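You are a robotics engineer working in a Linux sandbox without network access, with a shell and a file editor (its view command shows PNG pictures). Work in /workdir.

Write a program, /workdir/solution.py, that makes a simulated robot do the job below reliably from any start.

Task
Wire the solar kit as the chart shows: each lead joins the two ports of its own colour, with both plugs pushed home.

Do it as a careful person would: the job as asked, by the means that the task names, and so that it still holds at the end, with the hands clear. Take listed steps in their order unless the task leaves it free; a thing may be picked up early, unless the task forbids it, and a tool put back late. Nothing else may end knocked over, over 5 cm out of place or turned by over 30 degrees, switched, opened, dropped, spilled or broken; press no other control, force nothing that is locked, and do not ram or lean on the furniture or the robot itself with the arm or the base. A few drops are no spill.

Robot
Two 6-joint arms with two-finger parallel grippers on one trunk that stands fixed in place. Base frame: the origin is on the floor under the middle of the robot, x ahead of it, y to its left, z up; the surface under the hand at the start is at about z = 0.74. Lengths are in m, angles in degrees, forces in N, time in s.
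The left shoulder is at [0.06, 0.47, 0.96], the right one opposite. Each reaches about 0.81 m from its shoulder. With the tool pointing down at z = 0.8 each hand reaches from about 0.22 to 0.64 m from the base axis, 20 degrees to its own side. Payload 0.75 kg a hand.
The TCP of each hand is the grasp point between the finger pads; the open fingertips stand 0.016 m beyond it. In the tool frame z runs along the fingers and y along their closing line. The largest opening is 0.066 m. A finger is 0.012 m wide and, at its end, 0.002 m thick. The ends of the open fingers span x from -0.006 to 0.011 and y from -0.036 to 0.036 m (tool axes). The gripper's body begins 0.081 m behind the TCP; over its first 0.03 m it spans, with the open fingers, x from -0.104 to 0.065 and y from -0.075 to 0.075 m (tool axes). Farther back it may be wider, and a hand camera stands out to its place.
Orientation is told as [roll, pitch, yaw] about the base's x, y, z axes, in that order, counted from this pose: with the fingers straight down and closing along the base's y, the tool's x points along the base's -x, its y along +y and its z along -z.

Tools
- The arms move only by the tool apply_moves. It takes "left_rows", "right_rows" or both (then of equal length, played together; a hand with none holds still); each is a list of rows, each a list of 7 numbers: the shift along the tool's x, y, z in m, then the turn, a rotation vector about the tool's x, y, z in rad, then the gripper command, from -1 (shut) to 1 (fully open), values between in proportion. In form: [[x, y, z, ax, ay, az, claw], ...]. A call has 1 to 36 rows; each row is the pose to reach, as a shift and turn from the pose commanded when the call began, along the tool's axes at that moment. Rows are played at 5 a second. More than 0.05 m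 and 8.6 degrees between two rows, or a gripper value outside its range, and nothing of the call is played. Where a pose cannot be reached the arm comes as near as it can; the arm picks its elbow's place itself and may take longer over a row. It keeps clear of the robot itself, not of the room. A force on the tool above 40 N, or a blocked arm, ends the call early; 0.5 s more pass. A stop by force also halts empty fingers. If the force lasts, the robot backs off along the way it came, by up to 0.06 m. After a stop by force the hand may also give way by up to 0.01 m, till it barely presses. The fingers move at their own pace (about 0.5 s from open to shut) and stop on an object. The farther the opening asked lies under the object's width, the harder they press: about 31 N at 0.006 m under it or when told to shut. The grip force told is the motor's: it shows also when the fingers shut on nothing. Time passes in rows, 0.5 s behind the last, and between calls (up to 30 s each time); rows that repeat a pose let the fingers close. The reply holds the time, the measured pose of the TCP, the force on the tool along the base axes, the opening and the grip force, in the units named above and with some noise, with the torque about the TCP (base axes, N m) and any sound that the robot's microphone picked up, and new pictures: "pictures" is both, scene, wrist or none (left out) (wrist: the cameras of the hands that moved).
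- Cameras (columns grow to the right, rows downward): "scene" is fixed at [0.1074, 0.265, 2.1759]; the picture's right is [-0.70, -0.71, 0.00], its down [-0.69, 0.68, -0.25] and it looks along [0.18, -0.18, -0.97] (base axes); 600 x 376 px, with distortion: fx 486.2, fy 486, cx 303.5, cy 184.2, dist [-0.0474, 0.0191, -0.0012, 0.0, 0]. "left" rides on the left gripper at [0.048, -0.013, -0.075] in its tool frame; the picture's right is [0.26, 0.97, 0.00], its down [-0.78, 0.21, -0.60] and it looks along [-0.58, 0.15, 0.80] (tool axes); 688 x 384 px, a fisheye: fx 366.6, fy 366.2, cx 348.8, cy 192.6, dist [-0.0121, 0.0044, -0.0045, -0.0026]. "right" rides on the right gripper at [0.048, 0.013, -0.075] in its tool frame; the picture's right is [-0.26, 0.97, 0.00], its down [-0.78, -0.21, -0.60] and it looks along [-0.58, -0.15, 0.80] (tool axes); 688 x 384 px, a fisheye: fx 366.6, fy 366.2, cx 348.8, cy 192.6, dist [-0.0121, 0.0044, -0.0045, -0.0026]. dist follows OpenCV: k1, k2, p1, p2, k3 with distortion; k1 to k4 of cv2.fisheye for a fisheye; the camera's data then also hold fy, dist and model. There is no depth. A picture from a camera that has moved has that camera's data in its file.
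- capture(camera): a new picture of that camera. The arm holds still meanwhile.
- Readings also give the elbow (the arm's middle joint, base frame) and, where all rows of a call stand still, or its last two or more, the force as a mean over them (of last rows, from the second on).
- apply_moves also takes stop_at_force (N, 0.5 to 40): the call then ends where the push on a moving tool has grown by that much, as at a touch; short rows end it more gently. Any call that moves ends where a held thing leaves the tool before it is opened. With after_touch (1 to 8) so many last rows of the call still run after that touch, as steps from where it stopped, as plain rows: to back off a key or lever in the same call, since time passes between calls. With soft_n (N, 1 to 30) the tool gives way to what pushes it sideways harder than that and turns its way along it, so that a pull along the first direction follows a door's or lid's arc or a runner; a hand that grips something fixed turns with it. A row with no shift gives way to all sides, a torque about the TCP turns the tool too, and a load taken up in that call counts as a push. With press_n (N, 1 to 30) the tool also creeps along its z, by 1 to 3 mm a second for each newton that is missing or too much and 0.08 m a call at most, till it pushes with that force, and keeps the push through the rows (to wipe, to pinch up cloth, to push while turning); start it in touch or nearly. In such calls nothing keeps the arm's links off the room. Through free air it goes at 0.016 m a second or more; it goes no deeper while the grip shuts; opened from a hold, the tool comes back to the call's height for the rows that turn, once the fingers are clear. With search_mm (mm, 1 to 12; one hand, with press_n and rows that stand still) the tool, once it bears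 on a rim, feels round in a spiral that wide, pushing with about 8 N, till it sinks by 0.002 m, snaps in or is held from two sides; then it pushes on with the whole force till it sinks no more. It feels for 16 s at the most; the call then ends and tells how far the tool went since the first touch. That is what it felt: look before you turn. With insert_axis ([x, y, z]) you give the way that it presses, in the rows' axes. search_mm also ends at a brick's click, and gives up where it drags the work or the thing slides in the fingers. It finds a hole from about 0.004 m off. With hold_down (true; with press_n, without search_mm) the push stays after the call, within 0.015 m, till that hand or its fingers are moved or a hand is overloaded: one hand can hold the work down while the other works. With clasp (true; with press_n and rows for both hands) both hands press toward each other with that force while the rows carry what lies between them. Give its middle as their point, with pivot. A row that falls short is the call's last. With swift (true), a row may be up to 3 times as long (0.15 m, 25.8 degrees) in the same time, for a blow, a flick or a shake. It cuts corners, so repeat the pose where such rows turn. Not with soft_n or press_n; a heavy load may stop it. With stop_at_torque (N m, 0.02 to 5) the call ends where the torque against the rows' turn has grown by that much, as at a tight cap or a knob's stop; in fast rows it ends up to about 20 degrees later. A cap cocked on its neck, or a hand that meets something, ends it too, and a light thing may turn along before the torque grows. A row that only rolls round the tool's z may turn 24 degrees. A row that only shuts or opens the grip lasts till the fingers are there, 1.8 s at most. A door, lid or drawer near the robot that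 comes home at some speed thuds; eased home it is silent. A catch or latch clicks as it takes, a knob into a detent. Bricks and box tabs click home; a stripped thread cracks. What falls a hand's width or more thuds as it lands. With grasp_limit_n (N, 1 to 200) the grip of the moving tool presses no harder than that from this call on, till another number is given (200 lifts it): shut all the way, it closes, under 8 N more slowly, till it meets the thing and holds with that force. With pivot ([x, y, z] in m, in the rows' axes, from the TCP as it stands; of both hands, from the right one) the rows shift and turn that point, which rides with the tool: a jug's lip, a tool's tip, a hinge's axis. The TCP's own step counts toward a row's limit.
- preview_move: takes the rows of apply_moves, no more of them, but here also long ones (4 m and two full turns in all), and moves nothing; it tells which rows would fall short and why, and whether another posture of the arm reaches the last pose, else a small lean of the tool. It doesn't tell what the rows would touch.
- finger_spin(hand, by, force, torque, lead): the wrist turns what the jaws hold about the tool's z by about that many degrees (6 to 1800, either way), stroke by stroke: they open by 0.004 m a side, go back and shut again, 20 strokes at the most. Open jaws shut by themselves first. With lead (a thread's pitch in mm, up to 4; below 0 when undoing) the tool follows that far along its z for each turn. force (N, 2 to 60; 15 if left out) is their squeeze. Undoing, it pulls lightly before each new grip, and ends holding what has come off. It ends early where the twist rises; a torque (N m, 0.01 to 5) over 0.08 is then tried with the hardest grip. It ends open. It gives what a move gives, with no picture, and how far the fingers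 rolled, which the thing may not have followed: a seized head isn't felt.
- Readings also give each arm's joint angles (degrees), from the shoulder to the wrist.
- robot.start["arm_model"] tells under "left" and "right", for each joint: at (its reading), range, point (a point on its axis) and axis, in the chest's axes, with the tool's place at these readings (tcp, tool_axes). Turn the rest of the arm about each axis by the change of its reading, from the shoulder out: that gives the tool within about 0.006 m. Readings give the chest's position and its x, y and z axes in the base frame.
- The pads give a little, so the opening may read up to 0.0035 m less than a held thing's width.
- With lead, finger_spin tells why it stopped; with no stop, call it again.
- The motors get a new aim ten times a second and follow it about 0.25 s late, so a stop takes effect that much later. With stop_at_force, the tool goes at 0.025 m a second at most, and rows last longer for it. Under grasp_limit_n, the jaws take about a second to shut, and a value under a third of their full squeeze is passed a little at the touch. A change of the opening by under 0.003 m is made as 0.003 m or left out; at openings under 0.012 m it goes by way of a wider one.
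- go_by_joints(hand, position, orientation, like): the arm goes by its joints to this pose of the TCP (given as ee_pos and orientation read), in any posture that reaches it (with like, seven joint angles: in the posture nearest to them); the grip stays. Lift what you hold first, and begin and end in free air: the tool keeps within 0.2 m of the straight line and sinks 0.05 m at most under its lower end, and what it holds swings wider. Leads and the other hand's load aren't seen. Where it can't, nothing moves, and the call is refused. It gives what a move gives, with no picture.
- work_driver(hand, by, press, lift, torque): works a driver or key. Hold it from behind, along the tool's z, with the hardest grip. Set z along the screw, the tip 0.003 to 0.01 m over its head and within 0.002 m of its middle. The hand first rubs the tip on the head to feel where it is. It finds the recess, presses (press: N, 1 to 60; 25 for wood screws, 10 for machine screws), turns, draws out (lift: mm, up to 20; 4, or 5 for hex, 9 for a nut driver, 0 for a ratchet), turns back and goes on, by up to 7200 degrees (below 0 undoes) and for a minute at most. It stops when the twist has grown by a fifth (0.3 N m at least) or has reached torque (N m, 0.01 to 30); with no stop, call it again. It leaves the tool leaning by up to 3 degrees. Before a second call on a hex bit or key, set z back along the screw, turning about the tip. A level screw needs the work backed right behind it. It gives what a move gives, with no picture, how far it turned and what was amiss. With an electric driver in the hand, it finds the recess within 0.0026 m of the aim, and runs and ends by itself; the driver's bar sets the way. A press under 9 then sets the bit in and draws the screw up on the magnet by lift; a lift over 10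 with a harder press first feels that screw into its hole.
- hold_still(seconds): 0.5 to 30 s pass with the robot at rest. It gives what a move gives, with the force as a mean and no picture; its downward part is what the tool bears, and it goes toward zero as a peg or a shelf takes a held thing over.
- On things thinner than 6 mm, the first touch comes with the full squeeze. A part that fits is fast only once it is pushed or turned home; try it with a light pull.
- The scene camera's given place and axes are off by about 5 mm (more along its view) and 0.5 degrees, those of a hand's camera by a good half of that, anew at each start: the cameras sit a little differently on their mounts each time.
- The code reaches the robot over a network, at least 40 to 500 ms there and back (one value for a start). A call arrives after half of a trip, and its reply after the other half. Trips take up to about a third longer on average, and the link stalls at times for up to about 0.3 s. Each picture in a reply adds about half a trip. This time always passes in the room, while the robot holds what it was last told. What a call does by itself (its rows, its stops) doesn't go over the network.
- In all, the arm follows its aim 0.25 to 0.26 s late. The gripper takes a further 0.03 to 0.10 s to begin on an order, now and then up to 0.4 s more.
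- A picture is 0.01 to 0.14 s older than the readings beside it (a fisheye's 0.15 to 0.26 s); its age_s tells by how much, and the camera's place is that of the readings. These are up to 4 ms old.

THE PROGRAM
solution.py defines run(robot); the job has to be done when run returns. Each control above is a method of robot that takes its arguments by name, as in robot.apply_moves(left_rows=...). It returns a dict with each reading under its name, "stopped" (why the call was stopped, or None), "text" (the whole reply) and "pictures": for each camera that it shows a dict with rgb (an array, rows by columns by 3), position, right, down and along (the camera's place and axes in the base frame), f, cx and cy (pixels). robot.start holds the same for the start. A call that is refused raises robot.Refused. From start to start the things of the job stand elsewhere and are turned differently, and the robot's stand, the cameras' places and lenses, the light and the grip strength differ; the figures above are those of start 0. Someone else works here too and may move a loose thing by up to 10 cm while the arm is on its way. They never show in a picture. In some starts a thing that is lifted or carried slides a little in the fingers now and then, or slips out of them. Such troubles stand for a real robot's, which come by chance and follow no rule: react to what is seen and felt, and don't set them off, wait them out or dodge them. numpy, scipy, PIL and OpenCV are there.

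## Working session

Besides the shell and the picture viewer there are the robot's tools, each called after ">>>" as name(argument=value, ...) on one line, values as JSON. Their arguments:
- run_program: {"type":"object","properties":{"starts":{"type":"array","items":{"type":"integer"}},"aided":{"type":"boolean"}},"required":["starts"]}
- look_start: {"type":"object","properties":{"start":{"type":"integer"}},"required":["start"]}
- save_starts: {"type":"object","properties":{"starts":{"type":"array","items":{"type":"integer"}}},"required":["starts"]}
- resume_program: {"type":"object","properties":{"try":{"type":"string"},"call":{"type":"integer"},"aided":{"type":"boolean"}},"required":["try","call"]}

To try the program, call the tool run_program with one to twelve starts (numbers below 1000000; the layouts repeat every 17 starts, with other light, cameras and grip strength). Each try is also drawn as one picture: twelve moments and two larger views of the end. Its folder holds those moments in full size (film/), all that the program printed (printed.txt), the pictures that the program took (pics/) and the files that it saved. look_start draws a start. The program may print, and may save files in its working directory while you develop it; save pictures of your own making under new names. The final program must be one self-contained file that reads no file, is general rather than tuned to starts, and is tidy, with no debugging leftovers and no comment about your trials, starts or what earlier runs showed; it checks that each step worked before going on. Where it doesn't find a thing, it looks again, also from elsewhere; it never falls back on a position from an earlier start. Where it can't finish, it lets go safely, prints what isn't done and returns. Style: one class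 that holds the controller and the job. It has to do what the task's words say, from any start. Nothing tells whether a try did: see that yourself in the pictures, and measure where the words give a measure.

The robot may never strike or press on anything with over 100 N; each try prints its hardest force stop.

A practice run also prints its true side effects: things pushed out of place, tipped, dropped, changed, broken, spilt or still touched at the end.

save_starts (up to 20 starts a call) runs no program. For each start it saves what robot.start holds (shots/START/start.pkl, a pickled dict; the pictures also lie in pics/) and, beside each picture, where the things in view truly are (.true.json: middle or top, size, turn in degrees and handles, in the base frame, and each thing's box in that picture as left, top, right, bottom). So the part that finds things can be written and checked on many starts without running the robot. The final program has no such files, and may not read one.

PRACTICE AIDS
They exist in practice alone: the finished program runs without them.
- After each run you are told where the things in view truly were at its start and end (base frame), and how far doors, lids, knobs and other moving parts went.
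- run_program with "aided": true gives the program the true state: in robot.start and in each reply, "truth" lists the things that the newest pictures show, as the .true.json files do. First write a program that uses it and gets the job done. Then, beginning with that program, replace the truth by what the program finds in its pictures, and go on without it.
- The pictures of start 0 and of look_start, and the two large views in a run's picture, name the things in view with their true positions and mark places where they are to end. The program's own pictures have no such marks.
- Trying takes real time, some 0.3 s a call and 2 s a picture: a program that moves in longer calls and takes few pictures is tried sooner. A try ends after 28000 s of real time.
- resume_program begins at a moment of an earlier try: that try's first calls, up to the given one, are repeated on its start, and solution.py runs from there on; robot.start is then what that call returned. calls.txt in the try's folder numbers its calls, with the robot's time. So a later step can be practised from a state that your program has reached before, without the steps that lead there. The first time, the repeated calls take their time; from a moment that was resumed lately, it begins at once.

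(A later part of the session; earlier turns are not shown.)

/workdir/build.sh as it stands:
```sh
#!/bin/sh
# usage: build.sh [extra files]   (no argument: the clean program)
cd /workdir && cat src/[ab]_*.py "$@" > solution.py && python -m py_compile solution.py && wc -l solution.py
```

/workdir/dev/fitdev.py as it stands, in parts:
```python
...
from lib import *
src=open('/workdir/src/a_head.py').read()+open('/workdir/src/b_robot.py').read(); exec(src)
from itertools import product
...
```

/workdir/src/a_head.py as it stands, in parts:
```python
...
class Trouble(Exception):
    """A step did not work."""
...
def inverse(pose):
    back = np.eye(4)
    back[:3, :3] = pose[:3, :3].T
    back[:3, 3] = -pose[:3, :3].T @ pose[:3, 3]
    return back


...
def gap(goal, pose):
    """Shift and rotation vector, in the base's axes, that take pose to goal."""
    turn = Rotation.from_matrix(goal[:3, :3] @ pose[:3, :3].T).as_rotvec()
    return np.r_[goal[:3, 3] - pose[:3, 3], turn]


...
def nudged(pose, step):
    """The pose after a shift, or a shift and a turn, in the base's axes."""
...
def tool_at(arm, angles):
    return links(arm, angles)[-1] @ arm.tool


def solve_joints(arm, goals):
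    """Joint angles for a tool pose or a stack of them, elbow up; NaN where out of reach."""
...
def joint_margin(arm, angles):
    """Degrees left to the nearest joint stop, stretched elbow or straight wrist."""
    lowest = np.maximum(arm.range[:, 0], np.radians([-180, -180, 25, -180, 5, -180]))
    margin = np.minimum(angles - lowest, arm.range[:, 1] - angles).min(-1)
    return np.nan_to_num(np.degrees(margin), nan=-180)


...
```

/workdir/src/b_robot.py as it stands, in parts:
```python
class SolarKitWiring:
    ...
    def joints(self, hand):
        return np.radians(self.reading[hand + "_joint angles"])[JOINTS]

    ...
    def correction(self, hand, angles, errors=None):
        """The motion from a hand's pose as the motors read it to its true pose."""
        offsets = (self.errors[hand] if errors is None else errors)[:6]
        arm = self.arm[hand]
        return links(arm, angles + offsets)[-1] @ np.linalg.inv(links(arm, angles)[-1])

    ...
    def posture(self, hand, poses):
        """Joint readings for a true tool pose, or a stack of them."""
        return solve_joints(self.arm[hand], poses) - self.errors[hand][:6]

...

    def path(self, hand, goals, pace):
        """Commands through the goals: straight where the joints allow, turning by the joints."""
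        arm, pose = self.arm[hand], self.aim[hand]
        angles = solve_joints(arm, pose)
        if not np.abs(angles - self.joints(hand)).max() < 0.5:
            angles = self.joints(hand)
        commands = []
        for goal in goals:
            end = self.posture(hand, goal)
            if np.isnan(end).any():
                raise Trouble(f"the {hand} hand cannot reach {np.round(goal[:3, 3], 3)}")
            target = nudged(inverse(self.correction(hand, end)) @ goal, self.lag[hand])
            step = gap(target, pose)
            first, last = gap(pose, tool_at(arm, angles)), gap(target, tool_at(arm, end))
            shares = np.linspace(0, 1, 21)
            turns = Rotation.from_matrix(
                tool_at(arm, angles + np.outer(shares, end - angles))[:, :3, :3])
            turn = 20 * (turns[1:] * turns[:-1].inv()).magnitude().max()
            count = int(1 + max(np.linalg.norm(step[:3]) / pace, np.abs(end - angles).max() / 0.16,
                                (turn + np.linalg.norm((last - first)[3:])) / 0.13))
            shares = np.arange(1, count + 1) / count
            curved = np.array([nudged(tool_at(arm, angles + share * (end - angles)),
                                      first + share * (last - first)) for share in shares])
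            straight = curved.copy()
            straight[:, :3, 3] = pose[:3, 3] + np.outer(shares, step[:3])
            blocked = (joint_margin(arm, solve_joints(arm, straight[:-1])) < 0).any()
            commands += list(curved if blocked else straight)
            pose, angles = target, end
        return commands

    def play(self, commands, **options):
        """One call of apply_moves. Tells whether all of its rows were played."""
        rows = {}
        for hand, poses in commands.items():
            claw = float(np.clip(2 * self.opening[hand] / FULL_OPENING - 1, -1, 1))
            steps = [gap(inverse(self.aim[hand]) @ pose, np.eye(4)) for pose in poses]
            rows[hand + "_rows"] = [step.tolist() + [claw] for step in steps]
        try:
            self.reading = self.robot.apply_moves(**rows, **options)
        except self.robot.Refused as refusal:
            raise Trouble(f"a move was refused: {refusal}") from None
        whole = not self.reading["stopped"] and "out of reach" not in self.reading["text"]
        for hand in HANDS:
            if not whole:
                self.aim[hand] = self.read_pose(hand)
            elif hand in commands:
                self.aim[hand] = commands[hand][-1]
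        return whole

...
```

```bash
cd /workdir && python - <<'E'
s=open('src/b_robot.py').read()
old=s[s.index("    def path(self"):s.index("    def play(self")]
new='''    def path(self, hand, goals, pace):
        """Commands through the goals: straight where the joints allow, turning by the joints."""
        arm, pose = self.arm[hand], self.aim[hand]
        angles = solve_joints(arm, pose)
        if not np.abs(angles - self.joints(hand)).max() < 0.5:
            angles = self.joints(hand)
        commands = []
        for goal in goals:
            end = self.posture(hand, goal)
            if np.isnan(end).any():
                raise Trouble(f"the {hand} hand cannot reach {np.round(goal[:3, 3], 3)}")
            target = nudged(inverse(self.correction(hand, end)) @ goal, self.lag[hand])
            first, last = gap(pose, tool_at(arm, angles)), gap(target, tool_at(arm, end))

            def poses(count, straight):
                shares = np.linspace(0, 1, count + 1)
                stack = np.array([nudged(tool_at(arm, angles + share * (end - angles)),
                                         first + share * (last - first)) for share in shares])
                if straight:
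                    stack[:, :3, 3] = np.linspace(pose[:3, 3], target[:3, 3], count + 1)
                return stack

            straight = joint_margin(arm, solve_joints(arm, poses(20, True)[2:-2])).min() > 0
            fine = poses(20, straight)
            steps = 20 * np.array([gap(*pair) for pair in zip(fine[1:], fine)])
            shift, turn = np.linalg.norm(steps.reshape(-1, 2, 3), axis=2).max(0)
            count = int(1 + max(shift / pace, turn / 0.135, np.abs(end - angles).max() / 0.16))
            commands += list(poses(count, straight)[1:])
            pose, angles = target, end
        return commands

'''
s=s.replace(old,new)
open('src/b_robot.py','w').write(s)
E
python dev/dry.py 0 1 12 16 && ./build.sh src/z_dev.py
```

```text
start 0 mid -23 seated 14 picks 15 t 724 calls 260 pics 80 cpu 12 []
start 1 mid -18 seated 14 picks 17 t 854 calls 306 pics 90 cpu 17 []
start 12 mid -16 seated 14 picks 15 t 749 calls 267 pics 80 cpu 12 []
start 16 mid -20 seated 14 picks 17 t 807 calls 294 pics 89 cpu 15 []
1223 solution.py
```

>>> run_program(starts=[3,11], aided=true)

```text
start 3: the program ran to its end; ended at 1106 s after 646 calls; force stops 7, the hardest at 46 N; side effects: none; picture: runs/013_start3/film.png
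truly, at the start (base frame, m): yellow lead middle [0.313, 0.209, 0.744]; yellow plug middle [0.406, 0.295, 0.747], turned -60.0 degrees; yellow plug middle [0.437, 0.245, 0.747], turned -65.0 degrees; red lead middle [0.364, -0.097, 0.744]; red plug middle [0.485, -0.073, 0.747], turned -94.0 degrees; red plug middle [0.492, -0.128, 0.747], turned -91.0 degrees; white lead middle [0.351, -0.022, 0.744]; white plug middle [0.461, 0.045, 0.747], turned -71.0 degrees; white plug middle [0.479, -0.012, 0.747], turned -72.0 degrees; orange lead middle [0.345, -0.382, 0.744]; orange plug middle [0.473, -0.388, 0.747], turned -107.0 degrees; orange plug middle [0.455, -0.445, 0.747], turned -107.0 degrees; green lead middle [0.311, 0.336, 0.743]; green plug middle [0.417, 0.407, 0.747], turned -70.0 degrees; green plug middle [0.438, 0.351, 0.747], turned -70.0 degrees; blue lead middle [0.35, -0.31, 0.744]
truly, at the end (base frame, m): yellow lead middle [0.422, 0.225, 0.762]; yellow plug middle [0.516, 0.383, 0.785], turned -83.0 degrees; yellow plug middle [0.52, 0.108, 0.782], turned -91.0 degrees; red lead middle [0.412, 0.149, 0.762]; red plug middle [0.519, 0.276, 0.782], turned -88.0 degrees; red plug middle [0.519, 0.072, 0.782], turned -90.0 degrees; white lead middle [0.401, 0.104, 0.758]; white plug middle [0.519, 0.184, 0.782], turned -88.0 degrees; white plug middle [0.519, 0.036, 0.782], turned -90.0 degrees; orange lead middle [0.434, -0.137, 0.758]; orange plug middle [0.519, -0.175, 0.782], turned -90.0 degrees; orange plug middle [0.519, 0.0, 0.782], turned -89.0 degrees; green lead middle [0.4, -0.17, 0.757]; green plug middle [0.507, -0.047, 0.75], turned -58.0 degrees; green plug middle [0.519, -0.255, 0.783], turned -90.0 degrees; blue lead middle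 [0.421, -0.194, 0.753]
[ 316. -152.] gre(317,-153,75)0.96/0.00
598  1018 PICK right gre(317,-153,75)0.96/0.00 lean 44 askew [0. 0. 0.] at -4 worth 22.0
600            fit pick green 1.00 [ 3.5 -0.7 -2.1] [-0.9  1.8 -0.9] true[3. 0. 2.] yaw+2 tilt90
604  1032      set_fingers r P[ 317. -152.  762.] miss[-0.1 -0.9 -0.1] F[-4. -4.  7.] op 12.9 
604  1032 INSERT right green -42 roll 0 worth 12.0
606            fit measure_hold green 0.74 [ 1.4  0.1 -2. ] [-1.3  0.1  0.5] true[-3.  5.  1.] yaw+1 tilt90
616  1056      push 44.7(-0.3,0.1) 26.5(1.1,-0.4) 20.0(0.8,-0.3) 16.0(0.6,0.2) 14.3(0.8,-0.5) 9.5(-0.3,0.7) F3:5.1(-4.0,2.0)[19] F8:4.9(-4.4,2.1)[19] F13:4.8(-4.3,1.8)[35] F0:5.1(-2.5,1.2)[8]
617  1057      set_fingers r P[510. -47. 799.] miss[-1.6  0.5  1.1] F[ 1.  3. -0.] op 24.9 
619            fit check green 0.08 [-3.8 -0.  -0.1] [-2.9  0.1  0.4] true[ -8.  -8. -30.] yaw+14 tilt69
619  1059 EMPTY green
620  1059 == ADVANCE green 4
622  1063   scan r [478. -41.] gre(506,-56,17)0.77/0.00
622  1063 PICK right gre(506,-56,17)0.77/0.00 lean 44 askew [0. 0. 0.] at -4 worth 22.0
624            fit pick green 0.98 [-0.2  1.7  4.9] [-4.1 19.3 -3.9] true[1. 5. 0.] yaw+2 tilt69
626  1071      close_on r P[479. -57. 787.] miss[ 15.6  -0.2 -13.1] F[-8. -3.  8.] op 26.6 ['stopped in row 3 (right hand): force 46 N ']
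the right hand was stopped on its way
627  1071 == ADVANCE green 5
629  1076   scan r [506. -56.] gre(508,-51,28)0.93/0.00
629  1076 PICK right gre(508,-51,28)0.93/0.00 lean 35 askew [0. 0. 0.] at -4 worth 20.6
631            fit pick green 0.98 [1.6 0.9 2.9] [ 1.1 12.1 -1.6] true[-1.  4.  1.] yaw+1 tilt75
632  1082      close_on r P[481. -59. 792.] miss[10.6  1.3 -6.3] F[ 9. 13. -6.] op 24.4 ['stopped in row 3 (right hand): force 40 N ']
the right hand was stopped on its way
633  1082 == ADVANCE green 6
635  1085   scan r [508. -51.] gre(508,-51,28)0.93/0.00
635  1085 PICK right gre(508,-51,28)0.93/0.00 lean 35 askew [0. 0. 0.] at -4 worth 20.6
637            fit pick green 0.81 [0.9 0.8 0.1] [ 0.8  0.3 -2.1] true[-0.  4.  4.] yaw+1 tilt75
641  1096      set_fingers r P[507. -46. 774.] miss[ -2.7  -5.8 -12.4] F[-14. -12.  18.] op 0.0 
the green plug is not squarely in the fingers
642  1098      set_fingers r P[501. -37. 776.] miss[  3.7 -14.5 -14.2] F[-1.  4.  0.] op 24.6 
645  1106 CAL 59 [534.6   0.  782. ] -0.78 yel379/5 red271/5 whi180/4 yel102/4 red66/6 whi30/4 ora-6/5 gre-42/3 blu-78/4 pur-114/3 ora-181/3 gre-261/3 blu-343/6 pur-417/4
Fri Jan  1 20:56:54 2027 cpu 39 wired 13

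start 11: the program ran to its end; ended at 885 s after 575 calls; force stops 6, the hardest at 40 N; side effects: none; picture: runs/013_start11/film.png
truly, at the start (base frame, m): yellow lead middle [0.337, 0.234, 0.745]; yellow plug middle [0.46, 0.27, 0.747], turned -84.0 degrees; yellow plug middle [0.463, 0.21, 0.747], turned -87.0 degrees; red lead middle [0.347, -0.085, 0.744]; red plug middle [0.47, -0.122, 0.747], turned -121.0 degrees; red plug middle [0.439, -0.174, 0.747], turned -117.0 degrees; white lead middle [0.316, -0.081, 0.745]; white plug middle [0.422, -0.007, 0.747], turned -72.0 degrees; white plug middle [0.444, -0.066, 0.747], turned -68.0 degrees; orange lead middle [0.35, -0.403, 0.744]; orange plug middle [0.477, -0.398, 0.747], turned -101.0 degrees; orange plug middle [0.467, -0.457, 0.747], turned -103.0 degrees; green lead middle [0.303, 0.295, 0.745]; green plug middle [0.404, 0.374, 0.747], turned -64.0 degrees; green plug middle [0.43, 0.32, 0.747], turned -68.0 degrees; blue lead middle [0.335, -0.327, 0.744]
truly, at the end (base frame, m): yellow lead middle [0.419, 0.237, 0.757]; yellow plug middle [0.519, 0.384, 0.782], turned -87.0 degrees; yellow plug middle [0.518, 0.109, 0.781], turned -92.0 degrees; red lead middle [0.442, 0.132, 0.777]; red plug middle [0.519, 0.276, 0.782], turned -88.0 degrees; red plug middle [0.518, 0.072, 0.783], turned -26.0 degrees; white lead middle [0.455, 0.113, 0.783]; white plug middle [0.519, 0.185, 0.781], turned -90.0 degrees; white plug middle [0.518, 0.036, 0.782], turned -89.0 degrees; orange lead middle [0.395, -0.076, 0.762]; orange plug middle [0.458, 0.006, 0.748], turned 80.0 degrees; orange plug middle [0.437, -0.01, 0.749], turned -89.0 degrees; green lead middle [0.312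, 0.281, 0.743]; green plug middle [0.404, 0.374, 0.747], turned -64.0 degrees; green plug middle [0.437, 0.308, 0.747], turned -58.0 degrees; blue lead middle [0.444, -0.197, 0.774]
0,0.4) F3:5.2(-2.2,1.9)[16] F8:3.7(-1.0,0.5)[24] F13:0.6(-0.7,-0.6)[20] F17:-2.7(-0.8,0.3)[25] F21:-4.7(-1.0,0.3)[37]['heard: snap'] F0:-4.6(-0.5,0.2)[5]
545   828      set_fingers r P[ 518. -114.  798.] miss[-1.5  1.2  0.7] F[-3. -3.  3.] op 24.8 
547            fit check purple 0.63 [ 1.6 -0.1  0.1] [3.9 0.2 0.6] 
547   829 WIRED purple
548   829 == ADVANCE purple 2
550   832   scan r [ 420. -160.] pur(464,90,-66)0.64/0.15
553   839   scan l [464.  90.] ora(435,-14,-1)0.83/0.14 gre(435,309,40)1.00/0.01 pur(464,88,-57)0.98/0.06
555   842   scan l [390. -37.] ora(435,-14,-2)0.94/0.17 ora(455,3,170)0.80/0.31
555   842 PICK left pur(464,88,-57)0.98/0.06 lean 44 askew [0. 0. 0.] at -4 worth 7.5
557            fit pick purple 0.81 [ 0.6 -0.5  1. ] [3.1 7.1 3.8] 
561   854      set_fingers l P[469.  97. 763.] miss[-7.8 -7.  -0.9] F[-4. 11.  9.] op 13.3 
561   854 LAY left [ 360. -120.] -40
563   858      travel l P[463. 108. 806.] miss[-106.7 -224.9   -3.6] F[-0. -1.  2.] op 13.3 ['stopped in row 10 (left hand): force 40 N ']
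the left hand was stopped on its way
565   866      set_fingers l P[426. 113. 769.] miss[-4.1 -4.9 -0.1] F[-2.  4.  3.] op 25.4 
567   868 == ADVANCE purple 3
569   873   scan l [423. 105.] gre(402,371,-152)0.89/0.00 pur(453,104,-53)0.67/0.41
571   877   scan l [390. -45.] ora(436,-13,-1)0.98/0.16 ora(456,3,170)0.75/0.33
571   877 PICK left pur(453,104,-53)0.67/0.41 lean 44 askew [0. 0. 0.] at -4 worth 7.9
573            fit pick purple 0.39 [ 0.1 -2.  -0.5] [-0.  -0.1  0.2] 
the purple plug is not where it was
574   884 == ADVANCE purple 4
Traceback (most recent call last):
  File "solution.py", line 1218, in run
    try: globals().get('experiment',SolarKitWiring.run)(w)
         ~~~~~~~~~~~~~~~~~~~~~~~~~~~~~~~~~~~~~~~~~~~~~~^^^
  File "solution.py", line 1103, in run
    self.wire(colour)
    ~~~~~~~~~^^^^^^^^
  File "solution.py", line 1085, in wire
    self.advance(colour, attempt)
    ~~~~~~~~~~~~^^^^^^^^^^^^^^^^^
  File "solution.py", line 1137, in g
    if before: before(w,*a,**k)
               ~~~~~~^^^^^^^^^^
  File "solution.py", line 1209, in _checkpoint
    if w._steps-1.5*sum(p.home for p in w.ports)>_PATIENCE: raise _Abort()
                                                            ^^^^^^^^^^^^^^
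<run_path>._Abort

574   884 CAL 52 [533.4   0.  782.2] -0.26 yel382/4 red274/5 whi182/1 yel105/4 red69/5 whi32/4 ora-3/4 gre-40/2 blu-76/4 pur-111/2 ora-179/3 gre-259/5 blu-341/5 pur-415/4
Fri Jan  1 20:52:50 2027 cpu 47 wired 9
```

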